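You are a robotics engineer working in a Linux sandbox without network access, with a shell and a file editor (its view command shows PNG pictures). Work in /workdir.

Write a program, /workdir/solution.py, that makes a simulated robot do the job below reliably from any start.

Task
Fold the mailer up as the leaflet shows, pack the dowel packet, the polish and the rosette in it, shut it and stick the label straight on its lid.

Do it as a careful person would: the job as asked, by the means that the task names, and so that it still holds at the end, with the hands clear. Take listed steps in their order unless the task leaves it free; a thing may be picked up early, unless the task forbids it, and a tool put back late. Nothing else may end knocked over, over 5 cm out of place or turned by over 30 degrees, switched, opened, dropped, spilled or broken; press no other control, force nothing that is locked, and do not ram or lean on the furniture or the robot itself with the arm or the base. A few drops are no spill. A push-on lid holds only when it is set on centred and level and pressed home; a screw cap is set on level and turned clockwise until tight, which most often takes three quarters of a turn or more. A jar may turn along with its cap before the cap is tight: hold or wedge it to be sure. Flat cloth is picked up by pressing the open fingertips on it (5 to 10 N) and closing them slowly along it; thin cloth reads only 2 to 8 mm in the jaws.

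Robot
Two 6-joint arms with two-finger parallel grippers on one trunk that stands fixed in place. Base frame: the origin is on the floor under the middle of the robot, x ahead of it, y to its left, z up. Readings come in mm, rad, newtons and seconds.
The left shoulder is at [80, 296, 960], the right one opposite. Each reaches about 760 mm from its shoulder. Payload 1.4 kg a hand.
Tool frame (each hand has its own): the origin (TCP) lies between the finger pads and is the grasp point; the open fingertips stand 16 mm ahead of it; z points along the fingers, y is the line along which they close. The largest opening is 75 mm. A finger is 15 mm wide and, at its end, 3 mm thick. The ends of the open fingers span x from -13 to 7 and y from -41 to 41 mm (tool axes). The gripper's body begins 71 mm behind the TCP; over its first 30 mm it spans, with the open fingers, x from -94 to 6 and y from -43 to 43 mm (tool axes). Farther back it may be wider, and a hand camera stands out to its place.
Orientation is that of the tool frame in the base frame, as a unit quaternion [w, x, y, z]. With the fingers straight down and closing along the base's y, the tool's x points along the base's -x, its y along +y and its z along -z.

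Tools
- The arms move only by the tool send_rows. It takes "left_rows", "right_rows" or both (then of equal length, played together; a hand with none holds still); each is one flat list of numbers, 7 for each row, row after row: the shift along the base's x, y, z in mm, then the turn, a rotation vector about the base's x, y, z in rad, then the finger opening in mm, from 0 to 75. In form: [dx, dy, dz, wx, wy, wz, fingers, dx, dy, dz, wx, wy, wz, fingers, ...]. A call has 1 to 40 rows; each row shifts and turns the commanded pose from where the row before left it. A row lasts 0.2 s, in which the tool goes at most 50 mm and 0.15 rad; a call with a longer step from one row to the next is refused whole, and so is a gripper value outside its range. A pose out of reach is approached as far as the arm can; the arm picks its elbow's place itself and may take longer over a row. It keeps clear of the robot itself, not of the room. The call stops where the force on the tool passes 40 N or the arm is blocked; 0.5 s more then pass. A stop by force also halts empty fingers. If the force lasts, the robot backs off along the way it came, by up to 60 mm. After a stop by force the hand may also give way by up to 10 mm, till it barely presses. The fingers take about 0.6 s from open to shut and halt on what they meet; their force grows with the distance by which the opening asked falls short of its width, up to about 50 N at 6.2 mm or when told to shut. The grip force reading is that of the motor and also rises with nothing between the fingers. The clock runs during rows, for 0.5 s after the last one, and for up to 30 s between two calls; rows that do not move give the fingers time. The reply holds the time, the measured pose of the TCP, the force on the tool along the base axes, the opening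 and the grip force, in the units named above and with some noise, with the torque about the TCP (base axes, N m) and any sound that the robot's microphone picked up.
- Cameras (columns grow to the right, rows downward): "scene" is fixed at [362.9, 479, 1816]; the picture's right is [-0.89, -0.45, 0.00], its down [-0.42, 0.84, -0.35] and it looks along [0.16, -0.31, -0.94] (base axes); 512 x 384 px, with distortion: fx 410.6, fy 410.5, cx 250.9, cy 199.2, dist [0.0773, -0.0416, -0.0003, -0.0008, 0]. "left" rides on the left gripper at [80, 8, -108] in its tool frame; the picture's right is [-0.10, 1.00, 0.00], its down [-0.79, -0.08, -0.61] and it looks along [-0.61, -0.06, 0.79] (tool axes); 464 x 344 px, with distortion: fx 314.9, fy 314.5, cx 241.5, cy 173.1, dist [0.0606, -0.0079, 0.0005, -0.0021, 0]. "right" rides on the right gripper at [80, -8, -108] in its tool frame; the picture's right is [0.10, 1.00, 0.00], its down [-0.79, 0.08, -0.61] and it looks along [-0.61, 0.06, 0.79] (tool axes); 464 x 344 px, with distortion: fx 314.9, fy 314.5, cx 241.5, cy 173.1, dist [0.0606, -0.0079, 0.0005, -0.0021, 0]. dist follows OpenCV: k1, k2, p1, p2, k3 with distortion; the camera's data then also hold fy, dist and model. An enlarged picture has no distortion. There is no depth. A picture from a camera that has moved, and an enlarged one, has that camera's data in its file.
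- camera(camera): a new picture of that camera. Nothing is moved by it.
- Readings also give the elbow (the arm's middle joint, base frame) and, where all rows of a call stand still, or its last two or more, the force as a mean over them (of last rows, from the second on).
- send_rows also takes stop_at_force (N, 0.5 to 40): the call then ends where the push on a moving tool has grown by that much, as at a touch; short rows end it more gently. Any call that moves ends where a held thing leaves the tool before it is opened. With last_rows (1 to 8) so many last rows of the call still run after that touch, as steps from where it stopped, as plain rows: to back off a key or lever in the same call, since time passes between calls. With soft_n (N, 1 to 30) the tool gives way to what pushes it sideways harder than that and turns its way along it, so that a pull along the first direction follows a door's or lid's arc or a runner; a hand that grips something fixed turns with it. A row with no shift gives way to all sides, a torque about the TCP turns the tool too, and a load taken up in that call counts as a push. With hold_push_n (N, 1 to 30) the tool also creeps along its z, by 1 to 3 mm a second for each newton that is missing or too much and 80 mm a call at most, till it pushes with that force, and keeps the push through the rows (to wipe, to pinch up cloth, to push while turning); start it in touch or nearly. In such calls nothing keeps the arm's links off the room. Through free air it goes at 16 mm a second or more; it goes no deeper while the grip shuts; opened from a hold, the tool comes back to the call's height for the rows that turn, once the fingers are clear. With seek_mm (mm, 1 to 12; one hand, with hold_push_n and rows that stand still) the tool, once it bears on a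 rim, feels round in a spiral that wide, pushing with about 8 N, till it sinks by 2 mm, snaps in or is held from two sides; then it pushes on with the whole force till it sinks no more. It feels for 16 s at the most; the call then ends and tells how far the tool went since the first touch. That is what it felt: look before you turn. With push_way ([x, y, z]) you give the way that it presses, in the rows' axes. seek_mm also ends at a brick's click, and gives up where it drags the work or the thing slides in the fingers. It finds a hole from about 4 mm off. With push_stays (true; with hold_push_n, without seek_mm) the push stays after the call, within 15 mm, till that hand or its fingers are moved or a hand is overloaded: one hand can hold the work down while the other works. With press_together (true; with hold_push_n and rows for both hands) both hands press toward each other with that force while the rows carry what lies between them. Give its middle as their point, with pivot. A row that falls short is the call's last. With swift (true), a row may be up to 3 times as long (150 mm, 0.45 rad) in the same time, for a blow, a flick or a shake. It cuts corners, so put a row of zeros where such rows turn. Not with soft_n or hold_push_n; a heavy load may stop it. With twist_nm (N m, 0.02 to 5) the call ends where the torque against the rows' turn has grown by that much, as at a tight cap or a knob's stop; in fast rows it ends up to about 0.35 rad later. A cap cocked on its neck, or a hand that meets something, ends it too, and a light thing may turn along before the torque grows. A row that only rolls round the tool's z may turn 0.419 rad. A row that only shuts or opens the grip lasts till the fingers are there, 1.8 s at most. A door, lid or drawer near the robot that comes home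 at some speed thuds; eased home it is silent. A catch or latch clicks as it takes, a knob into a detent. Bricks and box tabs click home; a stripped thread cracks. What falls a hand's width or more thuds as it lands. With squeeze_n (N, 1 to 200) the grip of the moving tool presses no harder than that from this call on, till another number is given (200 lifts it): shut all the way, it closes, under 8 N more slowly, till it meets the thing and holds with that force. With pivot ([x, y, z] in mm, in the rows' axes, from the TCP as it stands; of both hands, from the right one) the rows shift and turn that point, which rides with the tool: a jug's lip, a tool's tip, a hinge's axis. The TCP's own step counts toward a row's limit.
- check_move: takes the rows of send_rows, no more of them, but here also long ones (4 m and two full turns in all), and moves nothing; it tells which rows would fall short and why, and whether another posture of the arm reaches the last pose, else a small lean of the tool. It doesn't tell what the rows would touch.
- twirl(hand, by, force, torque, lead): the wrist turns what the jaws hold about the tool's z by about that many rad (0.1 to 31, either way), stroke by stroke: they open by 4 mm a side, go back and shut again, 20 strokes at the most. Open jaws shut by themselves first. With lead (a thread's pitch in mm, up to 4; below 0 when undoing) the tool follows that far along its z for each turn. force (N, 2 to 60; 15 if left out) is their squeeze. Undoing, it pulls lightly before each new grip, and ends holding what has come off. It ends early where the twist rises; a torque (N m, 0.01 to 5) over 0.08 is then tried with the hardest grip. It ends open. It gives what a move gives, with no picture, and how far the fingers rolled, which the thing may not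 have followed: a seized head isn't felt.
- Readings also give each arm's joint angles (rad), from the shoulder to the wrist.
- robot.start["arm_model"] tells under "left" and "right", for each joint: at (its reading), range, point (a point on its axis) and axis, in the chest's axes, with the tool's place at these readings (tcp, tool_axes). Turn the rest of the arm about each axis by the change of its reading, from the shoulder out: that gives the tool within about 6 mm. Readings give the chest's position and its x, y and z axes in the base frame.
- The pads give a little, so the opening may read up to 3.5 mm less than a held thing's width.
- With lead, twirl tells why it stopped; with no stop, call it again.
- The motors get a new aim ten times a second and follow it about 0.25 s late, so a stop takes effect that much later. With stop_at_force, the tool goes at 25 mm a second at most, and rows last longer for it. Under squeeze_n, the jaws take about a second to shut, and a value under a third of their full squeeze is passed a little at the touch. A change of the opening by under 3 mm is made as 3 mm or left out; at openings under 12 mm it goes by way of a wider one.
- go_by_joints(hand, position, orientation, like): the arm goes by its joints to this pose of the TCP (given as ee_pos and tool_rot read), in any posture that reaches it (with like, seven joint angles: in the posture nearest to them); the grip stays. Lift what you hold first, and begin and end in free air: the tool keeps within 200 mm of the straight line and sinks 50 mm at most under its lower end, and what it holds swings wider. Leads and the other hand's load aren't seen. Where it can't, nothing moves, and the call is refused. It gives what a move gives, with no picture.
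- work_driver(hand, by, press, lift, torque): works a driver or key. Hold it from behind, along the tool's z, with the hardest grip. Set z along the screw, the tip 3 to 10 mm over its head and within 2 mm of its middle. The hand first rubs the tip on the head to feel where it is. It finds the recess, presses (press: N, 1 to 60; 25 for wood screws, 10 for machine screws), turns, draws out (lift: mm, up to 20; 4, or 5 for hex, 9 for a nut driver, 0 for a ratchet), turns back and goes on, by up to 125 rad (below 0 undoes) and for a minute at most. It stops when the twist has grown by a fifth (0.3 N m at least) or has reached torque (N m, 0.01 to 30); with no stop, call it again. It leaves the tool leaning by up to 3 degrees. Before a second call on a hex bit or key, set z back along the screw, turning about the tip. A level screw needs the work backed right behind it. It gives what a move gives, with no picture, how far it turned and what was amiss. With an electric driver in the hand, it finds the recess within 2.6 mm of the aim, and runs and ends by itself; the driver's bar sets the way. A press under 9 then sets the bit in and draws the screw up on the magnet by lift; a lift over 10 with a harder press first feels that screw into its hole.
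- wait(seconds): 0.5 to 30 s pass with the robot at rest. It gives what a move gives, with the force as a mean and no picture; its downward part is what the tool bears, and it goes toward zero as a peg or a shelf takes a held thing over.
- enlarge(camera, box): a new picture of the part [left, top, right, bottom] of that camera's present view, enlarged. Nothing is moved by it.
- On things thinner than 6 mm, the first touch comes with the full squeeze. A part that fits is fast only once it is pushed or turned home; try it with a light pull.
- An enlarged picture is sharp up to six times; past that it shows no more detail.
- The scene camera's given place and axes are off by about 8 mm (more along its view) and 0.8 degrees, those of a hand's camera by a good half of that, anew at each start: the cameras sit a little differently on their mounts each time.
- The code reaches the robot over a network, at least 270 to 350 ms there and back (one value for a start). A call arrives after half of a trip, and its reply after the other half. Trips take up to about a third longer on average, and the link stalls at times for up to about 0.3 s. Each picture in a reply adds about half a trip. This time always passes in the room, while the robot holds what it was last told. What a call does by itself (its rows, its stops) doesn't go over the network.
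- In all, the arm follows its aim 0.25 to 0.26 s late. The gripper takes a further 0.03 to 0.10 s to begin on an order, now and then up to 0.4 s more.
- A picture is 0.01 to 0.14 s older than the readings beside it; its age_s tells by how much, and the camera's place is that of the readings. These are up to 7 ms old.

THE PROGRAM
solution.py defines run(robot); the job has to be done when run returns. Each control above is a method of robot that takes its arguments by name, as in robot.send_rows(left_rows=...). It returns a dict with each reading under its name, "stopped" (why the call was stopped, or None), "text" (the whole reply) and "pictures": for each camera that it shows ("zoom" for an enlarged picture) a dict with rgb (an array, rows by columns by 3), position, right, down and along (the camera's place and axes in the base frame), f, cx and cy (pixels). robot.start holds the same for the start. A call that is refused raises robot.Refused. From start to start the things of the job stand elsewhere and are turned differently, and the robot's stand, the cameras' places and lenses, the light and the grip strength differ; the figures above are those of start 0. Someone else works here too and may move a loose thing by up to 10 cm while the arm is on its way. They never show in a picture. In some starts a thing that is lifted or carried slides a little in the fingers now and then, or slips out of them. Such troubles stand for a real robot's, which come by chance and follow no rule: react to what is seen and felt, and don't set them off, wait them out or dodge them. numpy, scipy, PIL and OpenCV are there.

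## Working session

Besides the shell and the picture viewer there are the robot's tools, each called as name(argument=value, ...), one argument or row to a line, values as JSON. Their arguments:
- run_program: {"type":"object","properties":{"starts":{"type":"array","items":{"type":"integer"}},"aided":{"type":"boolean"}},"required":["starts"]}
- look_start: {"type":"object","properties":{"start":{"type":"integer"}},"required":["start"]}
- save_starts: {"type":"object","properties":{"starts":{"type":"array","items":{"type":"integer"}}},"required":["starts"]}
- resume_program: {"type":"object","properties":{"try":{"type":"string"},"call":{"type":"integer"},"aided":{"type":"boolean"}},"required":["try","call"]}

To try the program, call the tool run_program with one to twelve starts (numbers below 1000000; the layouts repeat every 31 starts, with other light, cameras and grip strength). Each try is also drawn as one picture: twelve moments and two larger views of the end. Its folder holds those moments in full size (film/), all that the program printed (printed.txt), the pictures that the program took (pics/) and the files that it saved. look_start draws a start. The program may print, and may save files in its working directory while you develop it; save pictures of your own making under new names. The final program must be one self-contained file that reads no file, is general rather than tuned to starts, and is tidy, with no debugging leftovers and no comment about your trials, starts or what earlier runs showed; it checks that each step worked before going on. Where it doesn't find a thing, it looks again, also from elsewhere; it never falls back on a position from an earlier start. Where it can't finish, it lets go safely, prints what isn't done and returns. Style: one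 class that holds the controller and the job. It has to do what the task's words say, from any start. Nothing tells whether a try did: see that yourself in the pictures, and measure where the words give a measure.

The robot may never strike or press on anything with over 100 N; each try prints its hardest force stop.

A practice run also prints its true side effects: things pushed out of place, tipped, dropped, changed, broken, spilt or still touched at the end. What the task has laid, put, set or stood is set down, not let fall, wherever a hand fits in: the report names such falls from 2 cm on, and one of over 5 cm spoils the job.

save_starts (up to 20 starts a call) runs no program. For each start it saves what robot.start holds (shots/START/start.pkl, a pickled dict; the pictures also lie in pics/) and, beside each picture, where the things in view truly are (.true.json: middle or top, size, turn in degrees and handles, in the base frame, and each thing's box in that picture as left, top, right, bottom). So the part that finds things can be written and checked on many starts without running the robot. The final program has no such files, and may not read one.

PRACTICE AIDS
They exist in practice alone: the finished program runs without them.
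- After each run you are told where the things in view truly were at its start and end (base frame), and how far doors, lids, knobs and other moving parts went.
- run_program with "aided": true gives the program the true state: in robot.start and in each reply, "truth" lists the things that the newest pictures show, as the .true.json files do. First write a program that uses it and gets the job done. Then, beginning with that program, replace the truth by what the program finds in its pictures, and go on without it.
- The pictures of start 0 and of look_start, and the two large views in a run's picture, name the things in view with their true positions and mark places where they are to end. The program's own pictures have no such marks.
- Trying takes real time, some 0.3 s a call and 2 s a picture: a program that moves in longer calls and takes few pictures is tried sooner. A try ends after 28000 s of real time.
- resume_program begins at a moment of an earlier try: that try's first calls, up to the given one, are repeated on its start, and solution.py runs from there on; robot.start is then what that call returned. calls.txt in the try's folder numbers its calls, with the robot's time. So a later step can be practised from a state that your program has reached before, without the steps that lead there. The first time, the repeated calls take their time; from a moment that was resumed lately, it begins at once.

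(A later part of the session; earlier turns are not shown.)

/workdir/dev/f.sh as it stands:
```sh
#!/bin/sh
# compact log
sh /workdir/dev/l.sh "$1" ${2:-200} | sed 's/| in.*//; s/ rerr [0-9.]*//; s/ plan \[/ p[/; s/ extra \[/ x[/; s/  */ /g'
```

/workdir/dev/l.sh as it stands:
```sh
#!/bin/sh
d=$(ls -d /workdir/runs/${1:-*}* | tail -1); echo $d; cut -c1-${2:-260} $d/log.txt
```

```bash
cd /workdir/dev; cat src/30_vision.py
```

```text
    # ---------------------------------------------------------------- pictures

    def camera_pose(self, hand, q, fix=None):
        fix = self.fix[hand] if fix is None else fix
        tip, R, _ = self.true_pose(hand, q, fix)
        place, axes = self.mount[hand]
        return tip + R @ (place + fix[12:15] - TIP), R @ axes @ exp(fix[15:18])

    def scene_pose(self, fix=None):
        fix = self.scene_fix if fix is None else fix
        return self.lens["scene"]["position"] + fix[:3], camera_axes(self.lens["scene"]) @ exp(fix[3:])

    def look(self, hand=None, box=None):
        """A picture of a hand's camera or the scene's, with its calibrated pose and the parts that the robot hides."""
        name = hand or "scene"
        if box is None:
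            pic = self.call("camera", camera=name)["pictures"][name]
        else:
            pic = self.call("enlarge", camera=name, box=[int(v) for v in box])["pictures"]["zoom"]
        pic["hand"], pic["q"] = hand, hand and self.links(hand)
        pic["at"], pic["R"] = self.camera_pose(hand, pic["q"]) if hand else self.scene_pose()
        pic["hidden"], pic["doubt"] = self.robot_mask(pic), (2.5, 0.008) if hand else (0.1, 1e-4)
        rgb = cv2.GaussianBlur(pic["rgb"].astype(np.float32), (0, 0), 0.7)
        pic["warmth"], pic["light"] = 1.25 * rgb[..., 0] - rgb[..., 2], 100 * np.log(rgb.mean(2) + 20)
        return pic

    def zoom(self, point, width):
        """An enlarged scene picture that spans about this many mm round a point."""
        lens, (at, R) = self.lens["scene"], self.scene_pose()
        size = np.array(lens["rgb"].shape[1::-1])
        half = size * np.clip(width * lens["f"] / np.linalg.norm(point - at) / size[0], 1 / 6, 1) / 2
        middle = np.clip(pixel((point - at) @ R, lens), half, size - half)
        return self.look(box=[*(middle - half), *(middle + half)])

    def robot_mask(self, pic):
        mask, own = np.zeros(pic["rgb"].shape[:2], np.uint8), pic["hand"]
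        if own:
            fix, (place, axes) = self.fix[own], self.mount[own]
            profile = [(-8, 3, 17), (-28, 7, -11), (-53, 19, -41), (-92, 27, -58), (-92, 27, -65)]
            for s, pair in product((1, -1), zip(profile, profile[1:])):
                corners = [(x, s * (self.width(own) / 2 + y), z) for back, thick, z in pair
                           for x in (6, back) for y in (0, thick)]
                uv = pixel((corners - place - fix[12:15]) @ axes @ exp(fix[15:18]), pic)
                cv2.fillConvexPoly(mask, cv2.convexHull(uv.astype(np.int32)), 1)
            mask[int(pic["cy"] + 0.37 * pic["f"]):] = 1
            mask = cv2.dilate(mask, disc(7 if own in self.apex else 15))
        for hand in SIDES.keys() - {own}:
            d = (self.balls(hand, self.links(hand), self.width(hand)) - pic["at"]) @ pic["R"]
            for point, radius in zip(d, RADII + 6):
                if point[2] > 0.5 * np.linalg.norm(point):
                    size = pic["f"] * radius * np.linalg.norm(point) / point[2] ** 2
                    cv2.circle(mask, tuple(int(v) for v in pixel(point, pic)), int(size), 1, -1)
        return mask

    def outline(self, pic, eye, R, frames):
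        """The card's edges in view: panels, points, pixels, ways along and out in the picture, and their kinds."""
        axes, shifts = (np.array(part)[OWNER] for part in zip(*frames.values()))
        P, N = np.einsum("nij,nj->ni", axes, RIM) + shifts, np.einsum("nij,nj->ni", axes, OUTWARD)
        sight = unit(eye - P)
        face = axes[..., 2] * np.sign(dot(sight, axes[..., 2]))[:, None]
        depth, cut_face = (P - eye) @ R[:, 2], CUT * np.maximum(dot(sight, N), 0)
        fluted = (np.abs(OUTWARD[:, 1]) > 0.75) & (CARD * cut_face * pic["f"] > 1.5 * depth)
        P = P + CARD / 2 * face * np.where(fluted, 0, np.where(cut_face > 0, -1, 1))[:, None]
        uv = pixel((P - eye) @ R, pic)
        k = np.flatnonzero((depth > 30) & (sample(pic["hidden"], uv, 1) == 0) & (CUT | (dot(sight, face) > 0.12)))
        first, far = cast(eye, P[k] - 0.5 * N[k] - eye, frames)
        k = k[(first == OWNER[k]) | ((far - 1) * depth[k] > -2)]
        d, uv, face, N = (P[k] - eye) @ R, uv[k], face[k], N[k]
        along = pixel(d + cross(N, face) @ R, pic) - uv
        out = unit(along[:, ::-1] * [1, -1] + 1e-9)
        beyond = np.where((dot(sight[k], face) > 0.2)[:, None], N, -face)
        out *= np.sign(dot(pixel(d + beyond @ R, pic) - uv, out))[:, None]
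        behind, far = cast(eye, rays(uv + out * 1.3 * pic["f"] / d[:, 2:], {**pic, "R": R}), frames)
        gap = far - np.linalg.norm(d, axis=1)
        slant = np.abs(dot(face, np.array([axes[:, 2] for axes, _ in frames.values()])[behind]))
        kind = np.where(fluted[k], FLUTES, np.where(behind < 0, BARE, SHADE))
        seen = (kind != SHADE) | (behind != OWNER[k]) & ((gap > 10) | CUT[k] & (gap > -4) & (slant < 0.9))
        return dict(panel=OWNER[k][seen], point=P[k][seen], uv=uv[seen], along=along[seen], out=out[seen], kind=kind[seen])

    @staticmethod
    def evidence(pic, edges, reach):
        """How clearly the picture shows each edge at offsets across its expected place; 1 is just enough."""
        offsets = np.arange(-reach - 1, reach + 1.01, 0.5)
        across = edges["uv"][:, None] + offsets[:, None] * edges["out"][:, None]
        bare, shade, flutes = (edges["kind"] == kind for kind in (BARE, SHADE, FLUTES))
        found = np.zeros((len(across), len(offsets) - 4))
        warmth, light = sample(pic["warmth"], across[bare], np.nan), sample(pic["light"], across[shade], np.nan)
        found[bare], found[shade] = (warmth[:, :-4] - warmth[:, 4:]) / 10, np.abs(light[:, :-4] - light[:, 4:]) / 6
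        along = np.arange(-4.5, 4.6, 1.5)[:, None, None, None] * edges["along"][flutes, None]
        light = sample(pic["light"], across[flutes] + along, np.nan)
        ripple = np.nan_to_num(np.sqrt(np.mean(np.diff(light, 2, axis=0) ** 2, 0)))
        found[flutes] = uniform_filter1d(ripple, 5, axis=1)[:, 2:-2] / 6
        return offsets[2:-2], np.nan_to_num(found) * (sample(pic["hidden"], across[:, 2:-2], 1) == 0)

    def fit_edges(self, pics, reaches, shift=(0, 0), hinges=None, start=None):
        """Fit the mailer's place, some folds and the cameras' poses to pictures, each within its spread."""
        hinges, start = hinges or {}, start or dict(place=self.place, angles=self.angles)
        n = 3 + len(hinges)
        spread = np.r_[shift[0], shift[0], shift[1], list(hinges.values()),
                       np.repeat([pic["doubt"] for pic in pics], 3)] + 1e-6
        x = np.zeros(len(spread))
        x[n:n + len(start.get("mounts", ()))] = start.get("mounts", ())

        def state():
            M, origin = box_frame(start["place"] + x[:3])
            folds = {name: start["angles"][name] + a for name, a in zip(hinges, x[3:])}
            return start["place"] + x[:3], {**start["angles"], **folds}, [
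                ((pic["at"] + pic["R"] @ own[:3] - origin) @ M, M.T @ pic["R"] @ exp(own[3:]))
                for pic, own in zip(pics, x[n:].reshape(-1, 6))]

        for reach in reaches:
            (place, angles, cameras), rows = state(), []
            frames = panel_frames(angles)
            for i, (pic, (eye, R)) in enumerate(zip(pics, cameras)):
                edges = self.outline(pic, eye, R, frames)
                offsets, clear = self.evidence(pic, edges, reach)
                j = np.argmax(np.minimum(clear, 3 + clear / 4) * np.exp(-0.5 * (offsets / reach) ** 2), 1)
                j = j.clip(1, len(offsets) - 2)
                a, b, c = (clear[np.arange(len(j)), j + step] for step in (-1, 0, 1))
                offset = offsets[j] + 0.5 * np.clip(0.5 * (a - c) / np.minimum(a - 2 * b + c, -1e-3), -1, 1)
                P, d = edges["point"], (edges["point"] - eye) @ R
                moves = [*(box_frame(place)[0][:2] @ R), np.radians(cross(Z, P)) @ R]
                for name in hinges:
                    axes, t = frames[name]
                    swing = cross(axes @ PANELS[name]["axis"], P - axes @ PANELS[name]["hinge"] - t)
                    moves.append(np.radians(swing) @ R * RIDES[name][edges["panel"], None])
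                moves += [-axis for axis in (X, Y, Z)] + [-cross(axis, d) for axis in (X, Y, Z)]
                J = np.zeros((len(P), len(x)))
                J[:, np.r_[:n, n + 6 * i:n + 6 * i + 6]] = np.stack(
                    [dot(pixel(d + 1e-5 * move, pic) - edges["uv"], edges["out"]) / 1e-5 for move in moves], 1)
                weight = (b > 1) * np.where(edges["kind"] == SHADE, 0.08, 0.25)
                rows.append((J, offset, weight, np.maximum(1.2, 0.8 * pic["f"] / d[:, 2]), edges["panel"], b))
            J, offset, weight, leeway, panel, clear = (np.concatenate(part) for part in zip(*rows))
            change = np.zeros(len(x))
            for _ in range(6):
                w = weight / (1 + ((offset - J @ change) / max(0.5, reach / 5)) ** 2) / max(0.5, reach / 3) ** 2
                H = J.T @ (J * w[:, None])
                change = np.linalg.solve(H + np.diag(spread ** -2), J.T @ (w * offset) - x * spread ** -2)
            x += change
        place, angles, cameras = state()
        return dict(place=place, angles=angles, cameras=cameras, mounts=x[n:], H=H, panel=panel,
                    spread=dict(zip(hinges, np.sqrt(np.diag(np.linalg.inv(H + np.diag(spread ** -2))))[3:])),
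                    hit=np.clip(clear - 0.5, 0, 1) * (np.abs(offset - J @ change) < leeway))

    # ---------------------------------------------------------------- calibration

    def sight(self, pic):
        """Add a picture of the flat blank to the calibration's data."""
        fit = self.fit_edges([{**pic, "doubt": (20, 0.08)}], (30, 20, 12, 8, 5, 3, 2, 2))
        if fit["hit"].sum() < max(50, (0.7 if pic["hand"] else 0.4) * len(fit["hit"])):
            return False
        slack, (eye, R) = np.repeat((0.5, 0.002) if pic["hand"] else (0.1, 1e-4), 3), fit["cameras"][0]
        spread = np.linalg.inv(fit["H"][3:, 3:] + np.diag(np.repeat((1e-3, 10.0), 3))) + np.diag(slack ** 2)
        self.sightings.append(dict(hand=pic["hand"], q=pic["q"], eye=eye, R=R,
                                   weight=np.linalg.cholesky(np.linalg.inv(spread)).T))
        return True

    def find_apexes(self, hand, pics):
        """The two fingertips' pixels, from pictures in which card lies behind them."""
        image = np.max([pic["warmth"] for pic in pics], 0)
        place, axes = self.mount[hand]
        found = []
        for s in (1, -1):
            point = vec(4, s * (self.width(hand) / 2 + 1.3), 16)
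            u, v = pixel((point - place) @ axes, self.lens[hand]).astype(int)
            patch = cv2.resize(image[v - 30:v + 40, u - 30:u + 30], None, fx=4, fy=4, interpolation=cv2.INTER_CUBIC)
            dark = (patch < np.percentile(patch, [3, 60]).mean()).astype(np.uint8)
            _, labels, stats, _ = cv2.connectedComponentsWithStats(dark)
            ys, xs = np.nonzero(labels == 1 + np.argmax(stats[1:, cv2.CC_STAT_AREA]))
            top = ys < ys.min() + 10
            if ys.min() == 0 or np.ptp(xs[top]) > 50:
                return
            found.append((point, vec(u - 30 + (xs[top].mean() + 0.5) / 4 - 0.5, v - 30 + ys.min() / 4 - 0.5)))
        self.apex[hand] = found

    def calibrate(self):
        """Fit both arms' errors, the cameras' mounts and the blank's place to all sightings."""
        n = len(ARM_ERRORS)
        scale = np.r_[ARM_ERRORS, ARM_ERRORS, [9.0] * 3, [0.012] * 3, 100, 100, 30]
        usual = np.r_[ARM_USUAL, ARM_USUAL, np.zeros(6), self.place]

        def split(y):
            x = usual + y * scale
            return {"left": x[:n], "right": x[n:2 * n]}, x[2 * n:-3], x[-3:]

        def misfit(y):
            fixes, scene_fix, place = split(y)
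            (M, origin), out = box_frame(place), [y]
            for s in self.sightings:
                at, R = self.camera_pose(s["hand"], s["q"], fixes[s["hand"]]) if s["hand"] else self.scene_pose(scene_fix)
                e = s["weight"] @ np.r_[((at - origin) @ M - s["eye"]) @ s["R"], log(s["R"].T @ M.T @ R)]
                out.append(e / (1 + e @ e / 30) ** 0.25)
            for hand, found in self.apex.items():
                for point, uv in found:
                    d = (point - self.mount[hand][0] - fixes[hand][12:15]) @ self.mount[hand][1] @ exp(fixes[hand][15:18])
                    out.append((pixel(d, self.lens[hand]) - uv) / 0.4)
            return np.concatenate(out)

        start = (np.r_[self.fix["left"], self.fix["right"], self.scene_fix, self.place] - usual) / scale
        fit = least_squares(misfit, start, max_nfev=8, xtol=1e-3, ftol=1e-3)
        self.fix, self.scene_fix, self.place = split(fit.x)
        return fit.cost

    def views(self, hand, target, spread, distances, count=4000):
        """Random postures whose camera looks at about a point: joint angles, camera places and axes."""
        place, axes = self.mount[hand]
        Rs = leaning(self.rng, 55, count)
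        gaze = Rs @ axes @ unit(vec(0, -0.22, 1))
        eyes = target + self.rng.uniform(-spread, spread, (count, 3)) * [1, 1, 0]
        eyes -= gaze * self.rng.uniform(*distances, (count, 1))
        q, slack = self.solve(hand, eyes - Rs @ (place - TIP), Rs)
        k = np.flatnonzero((slack > 0.2) & (gaze[:, 2] < -0.5))
        k = k[self.gaps(self.balls(hand, q[k], self.grip[hand]), *self.surroundings(hand)).min(1) > 35]
        return q[k], eyes[k], Rs[k] @ axes

    def in_view(self, hand, points, eyes, Rs):
        """Which points fall into the part of the picture that is free of the fingers, for each of the views."""
        lens = self.lens[hand]
        d = (points - eyes[:, None]) @ Rs
        uv = pixel(d, lens)
        return (d[..., 2] > 60) & (uv > 10).all(-1) & (uv < (2 * lens["cx"] - 20, 1.1 * lens["cy"])).all(-1)

    def survey(self, hand, count=10):
        """Photograph the flat blank from varied postures of this hand, and calibrate."""
        M, origin = box_frame(self.place)
        rim = np.concatenate([panel["rim"][::3] for panel in PANELS.values()]) @ M.T + origin
        q, eyes, Rs = self.views(hand, origin + M @ BALANCE, 90, (230, 400))
        seen = self.in_view(hand, rim, eyes, Rs) & (np.linalg.norm(rim - eyes[:, None], axis=-1) < 480)
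        shares = seen.mean(1) * (Rs[:, 2, 2] < -0.6)
        k = np.flatnonzero(shares > min(0.3, 0.5 * shares.max()))[:8 * count]
        if len(k) < count:
            raise Failure(f"the {hand} camera cannot see the blank")
        q, scale, chosen = q[k], vec(2, 2, 1, 1, 1, 0.6), [np.argmax(shares[k])]
        while len(chosen) < count:
            chosen.append(np.argmax(cdist(q * scale, q[chosen] * scale).min(1)))
        pics, good = [], 0
        while chosen:
            nearest = min(chosen, key=lambda i: np.abs(q[i] - self.aim[hand]).max()) if pics else chosen[0]
            chosen.remove(nearest)
            self.travel(hand, q[nearest], 75)
            pics.append(self.look(hand))
            good += self.sight(pics[-1])
            if len(pics) in (1, 3):
                self.calibrate()
        self.find_apexes(hand, pics)
        cost = self.calibrate()
        return good, cost
```

```bash
cd /workdir/dev; cat src/40_find.py; sh f.sh 053 | tail -3
```

```text
    # ---------------------------------------------------------------- finding things

    def tints(self, pic):
        """How much lighter, redder and yellower than the table each pixel is."""
        tone = np.log(cv2.GaussianBlur(pic["rgb"].astype(np.float32), (0, 0), 0.7) + 12)
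        zone = GRID[::4, ::4]
        zone = zone[(np.abs(zone[..., 0] - max(self.edge, 330) - 170) < 160) & (np.abs(zone[..., 1] - 100) < 500)]
        uv = project(zone, pic)
        u, v = uv[(sample(pic["hidden"], uv, 1) == 0) & ((zone - pic["at"]) @ pic["R"][:, 2] > 50)].astype(int).T
        tones = tone[v, u] if len(u) > 20 else tone[pic["hidden"] == 0]
        r, g, b = np.moveaxis(tone - np.median(tones[tones.mean(1) <= np.percentile(tones.mean(1), 60)], 0), -1, 0)
        return (r + g + b) / 3, r - g, g - b

    def find_blank(self, pic, yaws=range(-180, 180, 4)):
        """The mailer's place, by its shape among all that is coloured like card."""
        _, red, yellow = self.tints(pic)
        card = np.clip(np.minimum(red / 0.08, yellow / 0.12), 0, 1) - 0.5
        view = sample(card * (pic["hidden"] == 0), project(GRID, pic)).astype(np.float32)
        points, best = card_points(self.angles) - BALANCE, (-1, None)
        sight = (MIDDLE if self.place is None else box_frame(self.place)[1]) - pic["at"]
        for yaw in yaws:
            shape, turned = np.zeros((161, 161), np.uint8), points @ turn(Z, yaw).T
            shape[tuple(np.round(80 + (turned - np.outer(turned[:, 2], sight / sight[2]))[:, :2] / CELL).astype(int).T)] = 1
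            shape = cv2.morphologyEx(shape, cv2.MORPH_CLOSE, disc(2))
            kernel = 2.5 * shape - 1.5 * cv2.dilate(shape, disc(5))
            scores = cv2.filter2D(view, -1, kernel / np.abs(kernel).sum(), borderType=cv2.BORDER_CONSTANT)
            if scores.max() > best[0]:
                middle = GRID.reshape(-1, 3)[scores.argmax()] - turn(Z, yaw) @ BALANCE
                best = scores.max(), vec(middle[0], middle[1], yaw)
        return best[1] if best[0] > 0.2 else None

    def card_mask(self, pic):
        M, origin = box_frame(self.place)
        mask = np.zeros(pic["hidden"].shape, np.uint8)
        for name, (R, t) in panel_frames(self.angles).items():
            points = (PANELS[name]["rim"] @ R.T + t) @ M.T + origin
            points = points[(points - pic["at"]) @ pic["R"][:, 2] > 30]
            if len(points) > 2:
                cv2.fillConvexPoly(mask, hull(project(points, pic)).astype(np.int32), 1)
        return cv2.dilate(mask, disc(int(8 * pic["f"] / np.linalg.norm(origin - pic["at"])) + 1))

    def find_table(self, pic):
        """The table's front edge and its right end: the first long straight steps out from the blank."""
        light, red, yellow = self.tints(pic)
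        plain = (np.hypot(red, yellow) < 0.2) & (pic["hidden"] == 0) & (self.card_mask(pic) == 0)
        view = sample(np.where(plain, light, np.nan), project(GRID, pic), np.nan)

        def first_step(rows, start):
            steps = np.ma.masked_invalid(rows[:-3] - rows[3:])
            sizes = np.where(steps.count(1) > 15, np.ma.median(np.abs(steps), 1).filled(0), 0)[:start]
            found = np.flatnonzero(sizes > 0.12)
            low = max(found[-1] - 5, 0) if len(found) else 0
            return low + np.argmax(sizes[low:low + 6]) + 1.5

        M, origin = box_frame(self.place)
        row, column = ((origin + M @ BALANCE - GRID[0, 0])[:2] / CELL).astype(int)
        front = first_step(view[:, 110:320], row)
        end = first_step(view[int(front) + 5:int(front) + 130].T, column - 60)
        self.edge, self.end = GRID[0, 0, :2] + CELL * vec(front, end)

    def find_label(self, pic):
        """The label's middle and the heading of its free end, where the barcode is; None if it is not in view."""
        light, red, yellow = self.tints(pic)
        paper = (light > 0.55) & (np.hypot(red, yellow) < 0.2) & (pic["hidden"] == 0)
        best = (12, None)
        for contour in blobs(paper):
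            points = hull(on_plane(hull(contour), pic, TABLE + FEEDER[2])[:, :2])
            middle, size, yaw = cv2.minAreaRect(points)
            misfit = np.linalg.norm(np.sort(size) - LABEL) + 50 * (1 - cv2.contourArea(points) / (np.prod(size) + 1))
            if misfit < best[0] and middle[0] > self.edge - 30:
                best = misfit, (vec(*middle, TABLE + FEEDER[2]), yaw + 90 * (size[0] < size[1]))
        if best[1] is None:
            return None
        middle, yaw = best[1]
        strip = block(26 * X, (20, 36, 0))[:, :2]
        ends = [sample(light, project(np.c_[strip, 0 * strip[:, 0]] @ turn(Z, a).T + middle, pic)).mean()
                for a in (yaw, yaw + 180)]
        return middle, wrap(yaw + 180 * np.argmin(ends))

    def find_things(self, pic):
        """The things to pack that lie on the table in this picture, by their colours and outlines."""
        light, red, yellow = self.tints(pic)
        free = (pic["hidden"] == 0) & (self.card_mask(pic) == 0)
        found = {}
        for contour in blobs(((red + yellow > 0.16) | (light > 0.55)) & free):
            seen, inside = hull(contour), filled(light.shape, contour)
            middle = on_plane(np.argwhere(filled(light.shape, seen)).mean(0)[::-1], pic, TABLE + 9.5)
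            coloured = inside & (red + yellow > 0.16)
            if not (self.edge < middle[0] < 850 and middle[1] > self.end and coloured.sum() > 0.3 * inside.sum()):
                continue
            hue = np.degrees(np.arctan2(yellow[coloured].mean(), red[coloured].mean()))
            white = (inside & (light > 0.8) & (red + yellow < 0.35)).sum() / inside.sum()
            name = "polish" if hue < 25 else "dowel packet" if hue > 66 or white > 0.15 else "rosette"
            for yaw in range(0, 180, 3) if THINGS[name][1] else [0]:
                points = block(middle, THINGS[name], yaw)
                model = hull(project(points, pic))
                shared = cv2.intersectConvexConvex(seen, model)[0]
                match = shared / (cv2.contourArea(seen) + cv2.contourArea(model) - shared)
                if match > found.get(name, {}).get("match", 0.6):
                    found[name] = dict(match=match, middle=middle, yaw=yaw, points=points, hue=hue, white=white)
        return found

    def find_clutter(self, pic):
        """Points over all else that stands on the table; what is large may be as tall as its outline allows."""
        light, red, yellow = self.tints(pic)
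        known = self.card_mask(pic) | pic["hidden"]
        for points in [thing["points"] for thing in self.things.values()] + [self.feeder] * (len(self.feeder) > 0):
            known |= cv2.dilate(filled(known.shape, hull(project(points, pic))).astype(np.uint8), disc(3))
        mask = (((np.hypot(red, yellow) > 0.15) | (light > 0.5)) & (known == 0)).astype(np.uint8)
        mask = cv2.morphologyEx(cv2.morphologyEx(mask, cv2.MORPH_CLOSE, disc(2)), cv2.MORPH_OPEN, disc(1))
        view = (sample(mask, project(GRID, pic)) > 0) & (GRID[..., 0] > self.edge + 12) & (GRID[..., 1] > self.end + 12)
        points = [np.zeros((0, 3))]
        for contour in blobs(view):
            column = GRID[::3, ::3][cv2.dilate(filled(view.shape, contour).astype(np.uint8), disc(1))[::3, ::3] > 0]
            points += [column + 10 * Z, column + 25 * Z]
            for z in range(40, 400, 15) if len(column) > 80 else ():
                column = column[sample(cv2.dilate(mask, disc(3)), project(column + z * Z, pic), 1) > 0]
                points.append(column + z * Z)
        self.clutter = np.concatenate(points)
        self.map_room()

    def note_label(self, found):
        self.label = found
        self.feeder = block(found[0] - 43 * turn(Z, found[1]) @ X, FEEDER, found[1])
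        self.feeder = np.r_[self.feeder, block(found[0], (*LABEL[::-1], 0), found[1]) + FEEDER[2] * Z]
job.Failure: the right arm met something on its way

[641] MARK fail t 1743.8
```

```bash
cd /workdir/dev; wc -l src/*.py *.py; cat src/10_head.py
```

```text
   398 src/10_head.py
   359 src/20_arm.py
   248 src/30_vision.py
   126 src/40_find.py
   112 src/45_inspect.py
   193 src/50_plan.py
   185 src/60_fold.py
   154 src/70_do.py
    88 src/80_job.py
   525 base.py
    23 cal1.py
    42 cal2.py
    33 cal3.py
    40 cal4.py
    52 dev.py
    42 dry.py
    19 ed.py
    38 exp.py
  1863 job.py
    14 lag.py
    30 latch.py
   115 lib.py
    12 mont.py
    45 off.py
    18 rect.py
    14 tip.py
    54 vis.py
    19 vis2.py
    89 wrap.py
  4950 total
"""Fold a mailer from its flat blank, pack three things in it, shut it and label it.

Units are mm, N and degrees; joint angles are in rad. Poses are those of the true fingertips. The box's own frame
has its origin under the middle of the base, x to the right of the box, y toward the lid and z up.
"""
import re
from itertools import product

import cv2
import numpy as np
from scipy.ndimage import distance_transform_edt, map_coordinates, uniform_filter1d
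from scipy.optimize import least_squares
from scipy.sparse import csr_matrix
from scipy.sparse.csgraph import dijkstra
from scipy.spatial import cKDTree
from scipy.spatial.distance import cdist
from scipy.spatial.transform import Rotation

TABLE = 740.0
CARD = 3.0
X, Y, Z = np.eye(3)
MIDDLE = np.array([450.0, 150.0, TABLE])

SIDES = {"left": -1, "right": 1}
OTHER = {"left": "right", "right": "left"}
JOINTS = [0, 1, 3, 4, 5, 6]
TIP = np.array([-1.0, 0.0, 16.0])
DOWN = np.diag([-1.0, 1.0, -1.0])
FRICTION = np.radians([0.36, 1.45, 0.95, 0.85, 0.9, 0.78])
# Spread of the commanded pose (shift, turn) and of the joints' friction: at first, and what each move adds.
DOUBT = np.r_[[3.0] * 3, [0.008] * 3, 0.25 * FRICTION]
DRIFT = np.r_[[0.25] * 3, [0.0004] * 3, 0.015 * FRICTION]
DEADBAND = np.radians([0.05, 0.05, 0.07, 0.1, 0.1, 0.3])
PLAY = np.radians([0.2, 0.08, 0.05, 0.06, 0.1, 0.09])
STIFFNESS = np.array([80e3, 80e3, 80e3, 11e3, 11e3, 11e3])
# Spread of an arm's errors: joint zeros, foot shift and tilt, camera shift and turn, sag, link lengths.
ARM_ERRORS = np.r_[0.015, 0.03, 0.03, 0.04, 0.04, 0.05, [10.0] * 3, 0.006, 0.012, 0.005, [4.5] * 3, [0.007] * 3,
                   0.002, 0.002, 0.01, [3.0] * 4]
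ARM_USUAL = np.r_[np.zeros(10), -0.022, np.zeros(10), -5, 0, -2, -3]

# Balls that cover a hand, from the fingertips back: x, y, z from the tips, the finger they ride on, radius.
HAND = np.array([(x, s * y, z, s, r) for x, y, z, r in
                 [(0, 1, -5, 6), (-1, 2, -17, 7), (-13, 2, -20, 7), (-4, 5, -38, 10), (-24, 5, -40, 10),
                  (-7, 9, -60, 13), (-30, 9, -60, 13), (-50, 9, -66, 13),
                  (-10, 12, -80, 15), (-44, 12, -80, 15), (-78, 12, -82, 15)] for s in (-1, 1)]
                + [(x, y, -101, 0, 17) for x in (-9, -44, -78) for y in (-40, -14, 14, 40)]
                + [(-44, 0, -140, 0, 36), (-44, 0, -182, 0, 38), (8, 0, -135, 0, 14), (35, 0, -133, 0, 13),
                   (58, 0, -130, 0, 13), (84, 0, -127, 0, 26)], float)
# Points along the four edges of a finger, from the tip of its pad.
FINGER = np.array([(x, y, -back) for back in np.arange(0, 56, 1.5)
                   for x in (7, -7 - 0.75 * back) for y in (0, np.interp(back, (0, 2, 28, 58), (1.5, 3, 7, 19)))])
# Balls along the links: link, part of its length, offset toward the wrist's motor, radius.
ARM = [(2, 1.0, 64, 44), (2, 0.5, 14, 44), (1, 1.0, 0, 46), (1, 0.8, 0, 42), (1, 0.6, 0, 46), (1, 0.4, 0, 52),
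       (1, 0.2, 0, 54), (1, 0.0, 0, 56), (0, 0.6, 0, 60), (0, 0.25, 0, 60)]
RADII = np.r_[HAND[:, 4], [ball[3] for ball in ARM]]
UPPER_ARM = len(RADII) - 2
# How much nearer each ball may come to the card and the table while the fingers work on them.
TOUCH = np.r_[[60] * 6, [16] * 16, np.zeros(len(RADII) - 22)]

# The blank's right half: parent, a point on the hinge, the way out from the hinge, outline.
HALF_BLANK = {
    "base": (None, (0, 0), (0, 1), [(0, -51.6), (93.2, -51.6), (93.2, 51.6), (0, 51.6)]),
    "front wall": ("base", (0, -51.6), (0, -1),
                   [(0, -93), (5.2, -94.4), (9.1, -98.2), (10.5, -103.8), (89.7, -103.8), (89.7, -51.6), (0, -51.6)]),
    "back wall": ("base", (0, 51.6), (0, 1), [(0, 51.6), (89.7, 51.6), (89.7, 104.6), (0, 104.6)]),
    "lid": ("back wall", (0, 104.6), (0, 1), [(0, 104.6), (81.5, 104.6), (81.5, 204), (0, 204)]),
    "tuck": ("lid", (0, 204), (0, 1),
             [(0, 204), (77, 204), (77, 229.5), (75.6, 237), (70.7, 245.3), (63, 250.2), (55, 251.7), (0, 251.7)]),
    "front ear": ("front wall", (89.7, -72), (1, 0),
                  [(89.7, -101.8), (111, -100.4), (135.5, -85.8), (135.5, -58.3), (131.5, -54), (89.7, -54)]),
    "back ear": ("back wall", (89.7, 72), (1, 0),
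                 [(89.7, 54.7), (131.5, 54.7), (135.7, 58.5), (135.7, 86), (111, 100.6), (89.7, 102.3)]),
    "wing": ("lid", (81.5, 162), (1, 0), [(81.5, 107), (88.5, 108.3), (96.5, 112), (104.5, 118.5), (112, 127.5),
                                          (125.4, 149.5), (125.4, 182.5), (81.5, 197.5)]),
    "outer wall": ("base", (93.2, 0), (1, 0),
                   [(93.2, -51.6), (100, -52.6), (146.2, -52.6), (146.2, 52.4), (100, 52.4), (93.2, 51.6)]),
    "wall top": ("outer wall", (146.2, 0), (1, 0), [(146.2, -48.8), (153.15, -48.4), (153.15, 48.4), (146.2, 48.8)]),
    "inner wall": ("wall top", (153.15, 0), (1, 0), [(153.15, -48.4), (202, -45.7), (202, -9), (204.4, -8),
                                                     (204.4, 8), (202, 9), (202, 45.7), (153.15, 48.4)]),
}
# For some panels: the last one in their row, the row's length, and how far out it is pushed once it stands upright.
ROWS = {"front wall": ("front wall", 52.2, 39), "back wall": ("tuck", 200.1, 80),
        "left outer wall": ("left inner wall", 108.8, 84), "right outer wall": ("right inner wall", 108.8, 84)}
SLOT = (83.6, 88.0, 10.7)
# A crease gives way at this moment for each mm of its length, and keeps a share of the angle beyond its give.
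CREASE, KEEPS, GIVE = 0.75, 0.64, 14.0
BALANCE = np.array([0.0, 52.0, 0.0])

# The things to pack: length, width (0 if round), height.
THINGS = {"dowel packet": (56, 36, 20), "polish": (45, 0, 18), "rosette": (42, 0, 18)}
LABEL = (60.0, 80.0)
FEEDER = (120.0, 118.0, 75.0)
# How an edge shows: against what is not card, against other card, or by the dashes of its cut flutes.
BARE, SHADE, FLUTES = range(3)
CELL = 4.0
GRID = np.stack(np.meshgrid(np.arange(120, 1000, CELL), np.arange(-680, 760, CELL), [TABLE], indexing="ij"), -1)[:, :, 0]


def vec(*a):
    return np.array(a, float)


def unit(v):
    return v / np.linalg.norm(v, axis=-1, keepdims=True)


def exp(v):
    return cv2.Rodrigues(np.asarray(v, float))[0]


def log(R):
    w = 0.5 * vec(R[2, 1] - R[1, 2], R[0, 2] - R[2, 0], R[1, 0] - R[0, 1])
    s, c = np.linalg.norm(w), 0.5 * (np.trace(R) - 1)
    if s < 1e-4:
        return w if c > 0 else cv2.Rodrigues(R)[0].ravel()
    return w * np.arctan2(s, c) / s


def turn(axis, degrees):
    return exp(np.asarray(axis) * np.radians(degrees))


def cos(degrees):
    return np.cos(np.radians(degrees))


def sin(degrees):
    return np.sin(np.radians(degrees))


def heading(v):
    return np.degrees(np.arctan2(v[1], v[0]))


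def wrap(degrees, period=360):
    return (degrees + period / 2) % period - period / 2


def cross(a, b):
    return np.stack([a[..., 1] * b[..., 2] - a[..., 2] * b[..., 1], a[..., 2] * b[..., 0] - a[..., 0] * b[..., 2],
                     a[..., 0] * b[..., 1] - a[..., 1] * b[..., 0]], -1)


def dot(a, b):
    return (a * b).sum(-1)


def tool_axes(along, across):
    """Axes of a hand whose fingers point one way and close as nearly as they can along another."""
    z = unit(np.asarray(along, float))
    y = unit(across - z * (z @ across))
    return np.array([cross(y, z), y, z]).T


def pusher(push, tilt, lean, flip):
    """Axes of a hand that closes along a level way; its tips tilt ahead along that way and lean to its left."""
    tilted = turn(cross(Z, push), -tilt)
    return tool_axes(tilted @ turn(push, lean) @ -Z, flip * tilted @ push)


def leaning(rng, most, count):
    """Random axes of a hand that points down or leans by up to so much."""
    angles = rng.uniform((0, 0, -180), (360, most, 180), (count, 3))
    return Rotation.from_euler("ZYZ", angles, degrees=True).as_matrix() @ DOWN


def reaching(foot, tips):
    """Axes of a hand that leans out from its arm's foot as suits the reach to these places."""
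    out = (tips - foot)[..., :2]
    tilt = np.interp(np.linalg.norm(out, axis=-1), (250, 450, 680), (0, -22, -52))
    return Rotation.from_euler("ZY", np.stack([heading(out.T), tilt], -1), degrees=True).as_matrix() @ DOWN


def levers(tcp, R, points, axes):
    """How far the hand's weight hangs out from the shoulder, the elbow and the wrist."""
    return cross(tcp + R @ vec(-40, 0, -120) - points[1:4], axes[1:4])[:, 2]


def line(a, b, step):
    """Postures along the straight way from one to another."""
    n = int(np.abs((b - a) * [1.3, 1.3, 1.1, 0.8, 0.8, 0.6]).max() / step) + 1
    return a + (b - a) * (np.arange(n)[:, None] + 1) / n


def camera_axes(pic):
    u, _, vt = np.linalg.svd(np.array([pic["right"], pic["down"], pic["along"]], float).T)
    return u @ vt


def pixel(d, pic):
    """Pixels of points given in the camera's own axes."""
    z = np.maximum(d[..., 2], 1.0)
    x, y = d[..., 0] / z, d[..., 1] / z
    k = pic.get("dist", np.zeros(5))
    r2 = np.minimum(x * x + y * y, 2.0)
    m = 1 + k[0] * r2 + k[1] * r2 * r2
    return np.stack([pic["f"] * (x * m + 2 * k[2] * x * y + k[3] * (r2 + 2 * x * x)) + pic["cx"],
                     pic.get("fy", pic["f"]) * (y * m + k[2] * (r2 + 2 * y * y) + 2 * k[3] * x * y) + pic["cy"]], -1)


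def project(points, pic):
    return pixel((points - pic["at"]) @ pic["R"], pic)


def rays(uv, pic):
    """Unit rays through pixels, in the base frame."""
    d = np.zeros(np.shape(uv)[:-1] + (3,)) + Z
    for _ in range(4):
        d[..., :2] += (uv - pixel(d, pic)) / pic["f"]
    return unit(d) @ pic["R"].T


def sample(image, uv, outside=0.0):
    return map_coordinates(image, np.moveaxis(uv[..., ::-1], -1, 0), order=1, cval=outside)


def on_plane(uv, pic, z):
    """Where the rays through pixels meet a level plane."""
    d = rays(np.asarray(uv, float), pic)
    return pic["at"] + d * ((z - pic["at"][2]) / np.minimum(d[..., 2], -1e-3))[..., None]


def blobs(mask):
    """Outlines of the separate parts of a mask."""
    found = cv2.findContours(mask.astype(np.uint8), cv2.RETR_EXTERNAL, cv2.CHAIN_APPROX_NONE)[0]
    return [contour[:, 0] for contour in found if len(contour) > 12]


def filled(shape, polygon):
    return cv2.fillPoly(np.zeros(shape, np.uint8), [np.round(polygon).astype(np.int32)], 1) > 0


def hull(points):
    return cv2.convexHull(np.asarray(points, np.float32))[:, 0]


def block(middle, size, yaw=0.0):
    """Points through a box, or a disc if it has no width, that stands at a place on the table."""
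    length, width, height = size
    if width:
        plan = np.array(list(product(*(np.linspace(-a / 2, a / 2, int(a / 10) + 2) for a in (length, width)))))
    else:
        plan = np.array([(r * cos(a), r * sin(a)) for r in (length / 5, length / 2) for a in range(0, 360, 20)])
    points = [np.c_[plan, np.full(len(plan), z)] for z in np.linspace(0, height, int(height / 12) + 2)]
    return np.concatenate(points) @ turn(Z, yaw).T + vec(middle[0], middle[1], TABLE)


def disc(radius):
    return cv2.getStructuringElement(cv2.MORPH_ELLIPSE, (2 * radius + 1,) * 2)


def blank_panels():
    """Each panel's hinge, its map (4 pixels a mm), and points over its face and along its rim."""
    panels = {}
    for part, (parent, hinge, way, outline) in HALF_BLANK.items():
        outline = np.array(outline, float)
        if way[0] == 0:
            layouts = [(part, parent, 1, np.r_[outline, outline[::-1] * [-1, 1]])]
        else:
            layouts = [(f"{side} {part}", parent if parent in panels else f"{side} {parent}", s, outline[::s] * [s, 1])
                       for side, s in SIDES.items()]
        for name, mother, s, polygon in layouts:
            polygon = polygon[(polygon[:, 0] != 0) | (part == "front wall") & (polygon[:, 1] < -60)]
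            loops = [polygon] + [vec((a, -SLOT[2]), (a, SLOT[2]), (b, SLOT[2]), (b, -SLOT[2]))
                                 for a, b in (SLOT[:2], (-SLOT[1], -SLOT[0])) if part == "base"]
            rim, normals = [], []
            for loop in loops:
                for a, b in zip(loop, np.roll(loop, -1, 0)):
                    length = np.linalg.norm(b - a)
                    count = int((length - 1) / 4)
                    for u in (np.arange(count) + 0.5) / max(count, 1):
                        rim.append([*(a + (b - a) * (1.5 + u * (length - 3)) / length), CARD / 2])
                        normals.append([(b - a)[1] / length, (a - b)[0] / length, 0])
            corner = polygon.min(0) - 1
            image = np.zeros((4 * (np.ptp(polygon, axis=0) + 2)).astype(int)[::-1], np.uint8)
            cv2.fillPoly(image, [np.round(4 * (loop - corner)).astype(np.int32) for loop in loops], 1)
            face = np.argwhere(image[14::28, 14::28])[:, ::-1] * 7 + 3.5 + corner
            out = vec(s * way[0], way[1], 0)
            panels[name] = dict(parent=mother, hinge=vec(s * hinge[0], hinge[1], CARD / 2), out=out, axis=cross(out, Z),
                                corner=corner, map=image, rim=np.array(rim), normals=np.array(normals),
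                                points=np.r_[rim, np.c_[face, np.full(len(face), CARD / 2)]],
                                chain=[name] + (panels[mother]["chain"] if mother else []))
            reach = (polygon - panels[name]["hinge"][:2]) @ out[:2]
            panels[name]["moment"] = CREASE * np.ptp(polygon[reach < 1] @ cross(out, Z)[:2])
    return panels


def over(name, points):
    """Which points, given in the flat blank's frame, lie over or under a panel."""
    panel = PANELS[name]
    size = np.array(panel["map"].shape[::-1])
    u, v = np.clip(4 * (points[:, :2] - panel["corner"]) + 0.5, 0, size - 1).astype(int).T
    return panel["map"][v, u] > 0


PANELS = blank_panels()
NAMES = list(PANELS)
# All points along the panels' rims: their panels, their ways out, and which lie on a cut, not on a crease.
RIM, OUTWARD = (np.concatenate([PANELS[name][key] for name in NAMES]) for key in ("rim", "normals"))
OWNER = np.repeat(np.arange(len(NAMES)), [len(PANELS[name]["rim"]) for name in NAMES])
CUT = ~np.any([over(name, RIM + 0.7 * OUTWARD) for name in NAMES], 0)
# For each crease, the panels that it carries.
RIDES = {name: np.array([name in PANELS[other]["chain"] for other in NAMES]) for name in NAMES}


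def panel_frames(angles):
    """For each panel, the turn and shift that take it from the flat blank to its folded place."""
    frames = {"base": (np.eye(3), np.zeros(3))}
    for name in NAMES[1:]:
        panel = PANELS[name]
        R, t = frames[panel["parent"]]
        folded = R @ turn(panel["axis"], angles[name])
        frames[name] = folded, t + (R - folded) @ panel["hinge"]
    return frames


def card_points(angles):
    return np.concatenate([PANELS[name]["points"] @ R.T + t for name, (R, t) in panel_frames(angles).items()])


def touching(angles, name, point, R, lead):
    """Where a pad's tip is when its finger touches a panel's outer face near a point, and the way that it pushes.

    The finger is the one on the side of the tool's y given by lead; with lead 0 the fingers are shut."""
    axes, shift = panel_frames(angles)[name]
    finger = np.concatenate([FINGER * [1, side, 1] for side in ([lead] if lead else [1, -1])])
    points = finger @ R.T @ axes + point
    return axes @ (point - points[over(name, points), 2].max(initial=0) * Z) + shift, axes[:, 2]


def sole(R, opening=0.0):
    """How far the fingers' lowest corner lies below the middle of their tips."""
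    return -min(((FINGER * [1, s, 1] + s * opening / 2 * Y) @ R[2]).min() for s in (1, -1))


def span(rest):
    """How far a crease that rests at an angle bends on before it gives way."""
    return max(rest, 0) * (1 / KEEPS - 1) + GIVE


def spring(name, rest, angle):
    """The moment with which a crease resists at an angle."""
    return PANELS[name]["moment"] * np.clip((angle - rest) / span(rest), 0.02, 1)


def sprung(angle):
    """The angle to which a crease springs back from this one."""
    return KEEPS * (angle - GIVE)


def bowed(angles, names, point, push):
    """The angles of the creases between a push on a point and the crease that it works on."""
    panels = {name: PANELS[name] for name in names}
    return {name: angles[name] + span(angles[name]) * min(push * (point - p["hinge"]) @ p["out"] / p["moment"], 1)
            for name, p in panels.items()}


def needed_press(holds, tips, forces):
    """How hard each of some points must be held down, for the mailer neither to slide nor to tip under these pushes."""
    twist = np.abs(cross(tips - holds[:, None], forces)[..., 2]) / np.where(np.abs(holds[:, :1]) < 93.2, 90, 45)
    press = (forces[:, 2] + (np.linalg.norm(forces[:, :2], axis=1) + twist) / 0.55).max(1)
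    for way, edge in ((X, 93.2), (-X, 93.2), (Y, 51.6), (-Y, 51.6)):
        tipping = (forces[:, 2] * (edge - tips @ way) + forces @ way * tips[:, 2]).max()
        lever = edge - holds @ way
        hinged = tipping + forces[:, 2].max() * 60 * (lever < -53) - 65
        press = np.maximum(press, np.where(lever > 0, (tipping - 50) / np.maximum(lever, 1), hinged))
    return press


def guesses(**ranges):
    """All combinations of some folds' angles."""
    return [dict(zip(ranges, angles)) for angles in product(*ranges.values())]


def stop(tip, R, opening=0.0, folds=None, force=0 * Z):
    """A pose on a hand's way in the box's frame, with the folds that have changed by then and the push it takes."""
    return dict(tip=tip, R=R, opening=opening, folds=folds or {}, force=force)


def cast(origin, directions, frames):
    """The panel that each ray meets first (-1 for none), and how far off."""
    first, distance = np.full(len(directions), -1), np.full(len(directions), 1e5)
    for name, (R, t) in frames.items():
        o, d = (origin - t) @ R, directions @ R
        far = ((CARD if o[2] > CARD / 2 else 0) - o[2]) / np.where(d[:, 2] == 0, 1e-9, d[:, 2])
        hit = over(name, o + far[:, None] * d) & (far > 0) & (far < distance)
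        first[hit], distance[hit] = NAMES.index(name), far[hit]
    return first, distance


def box_frame(place):
    return turn(Z, place[2]), vec(place[0], place[1], TABLE)


class Failure(Exception):
    """A step that could not be done."""
```

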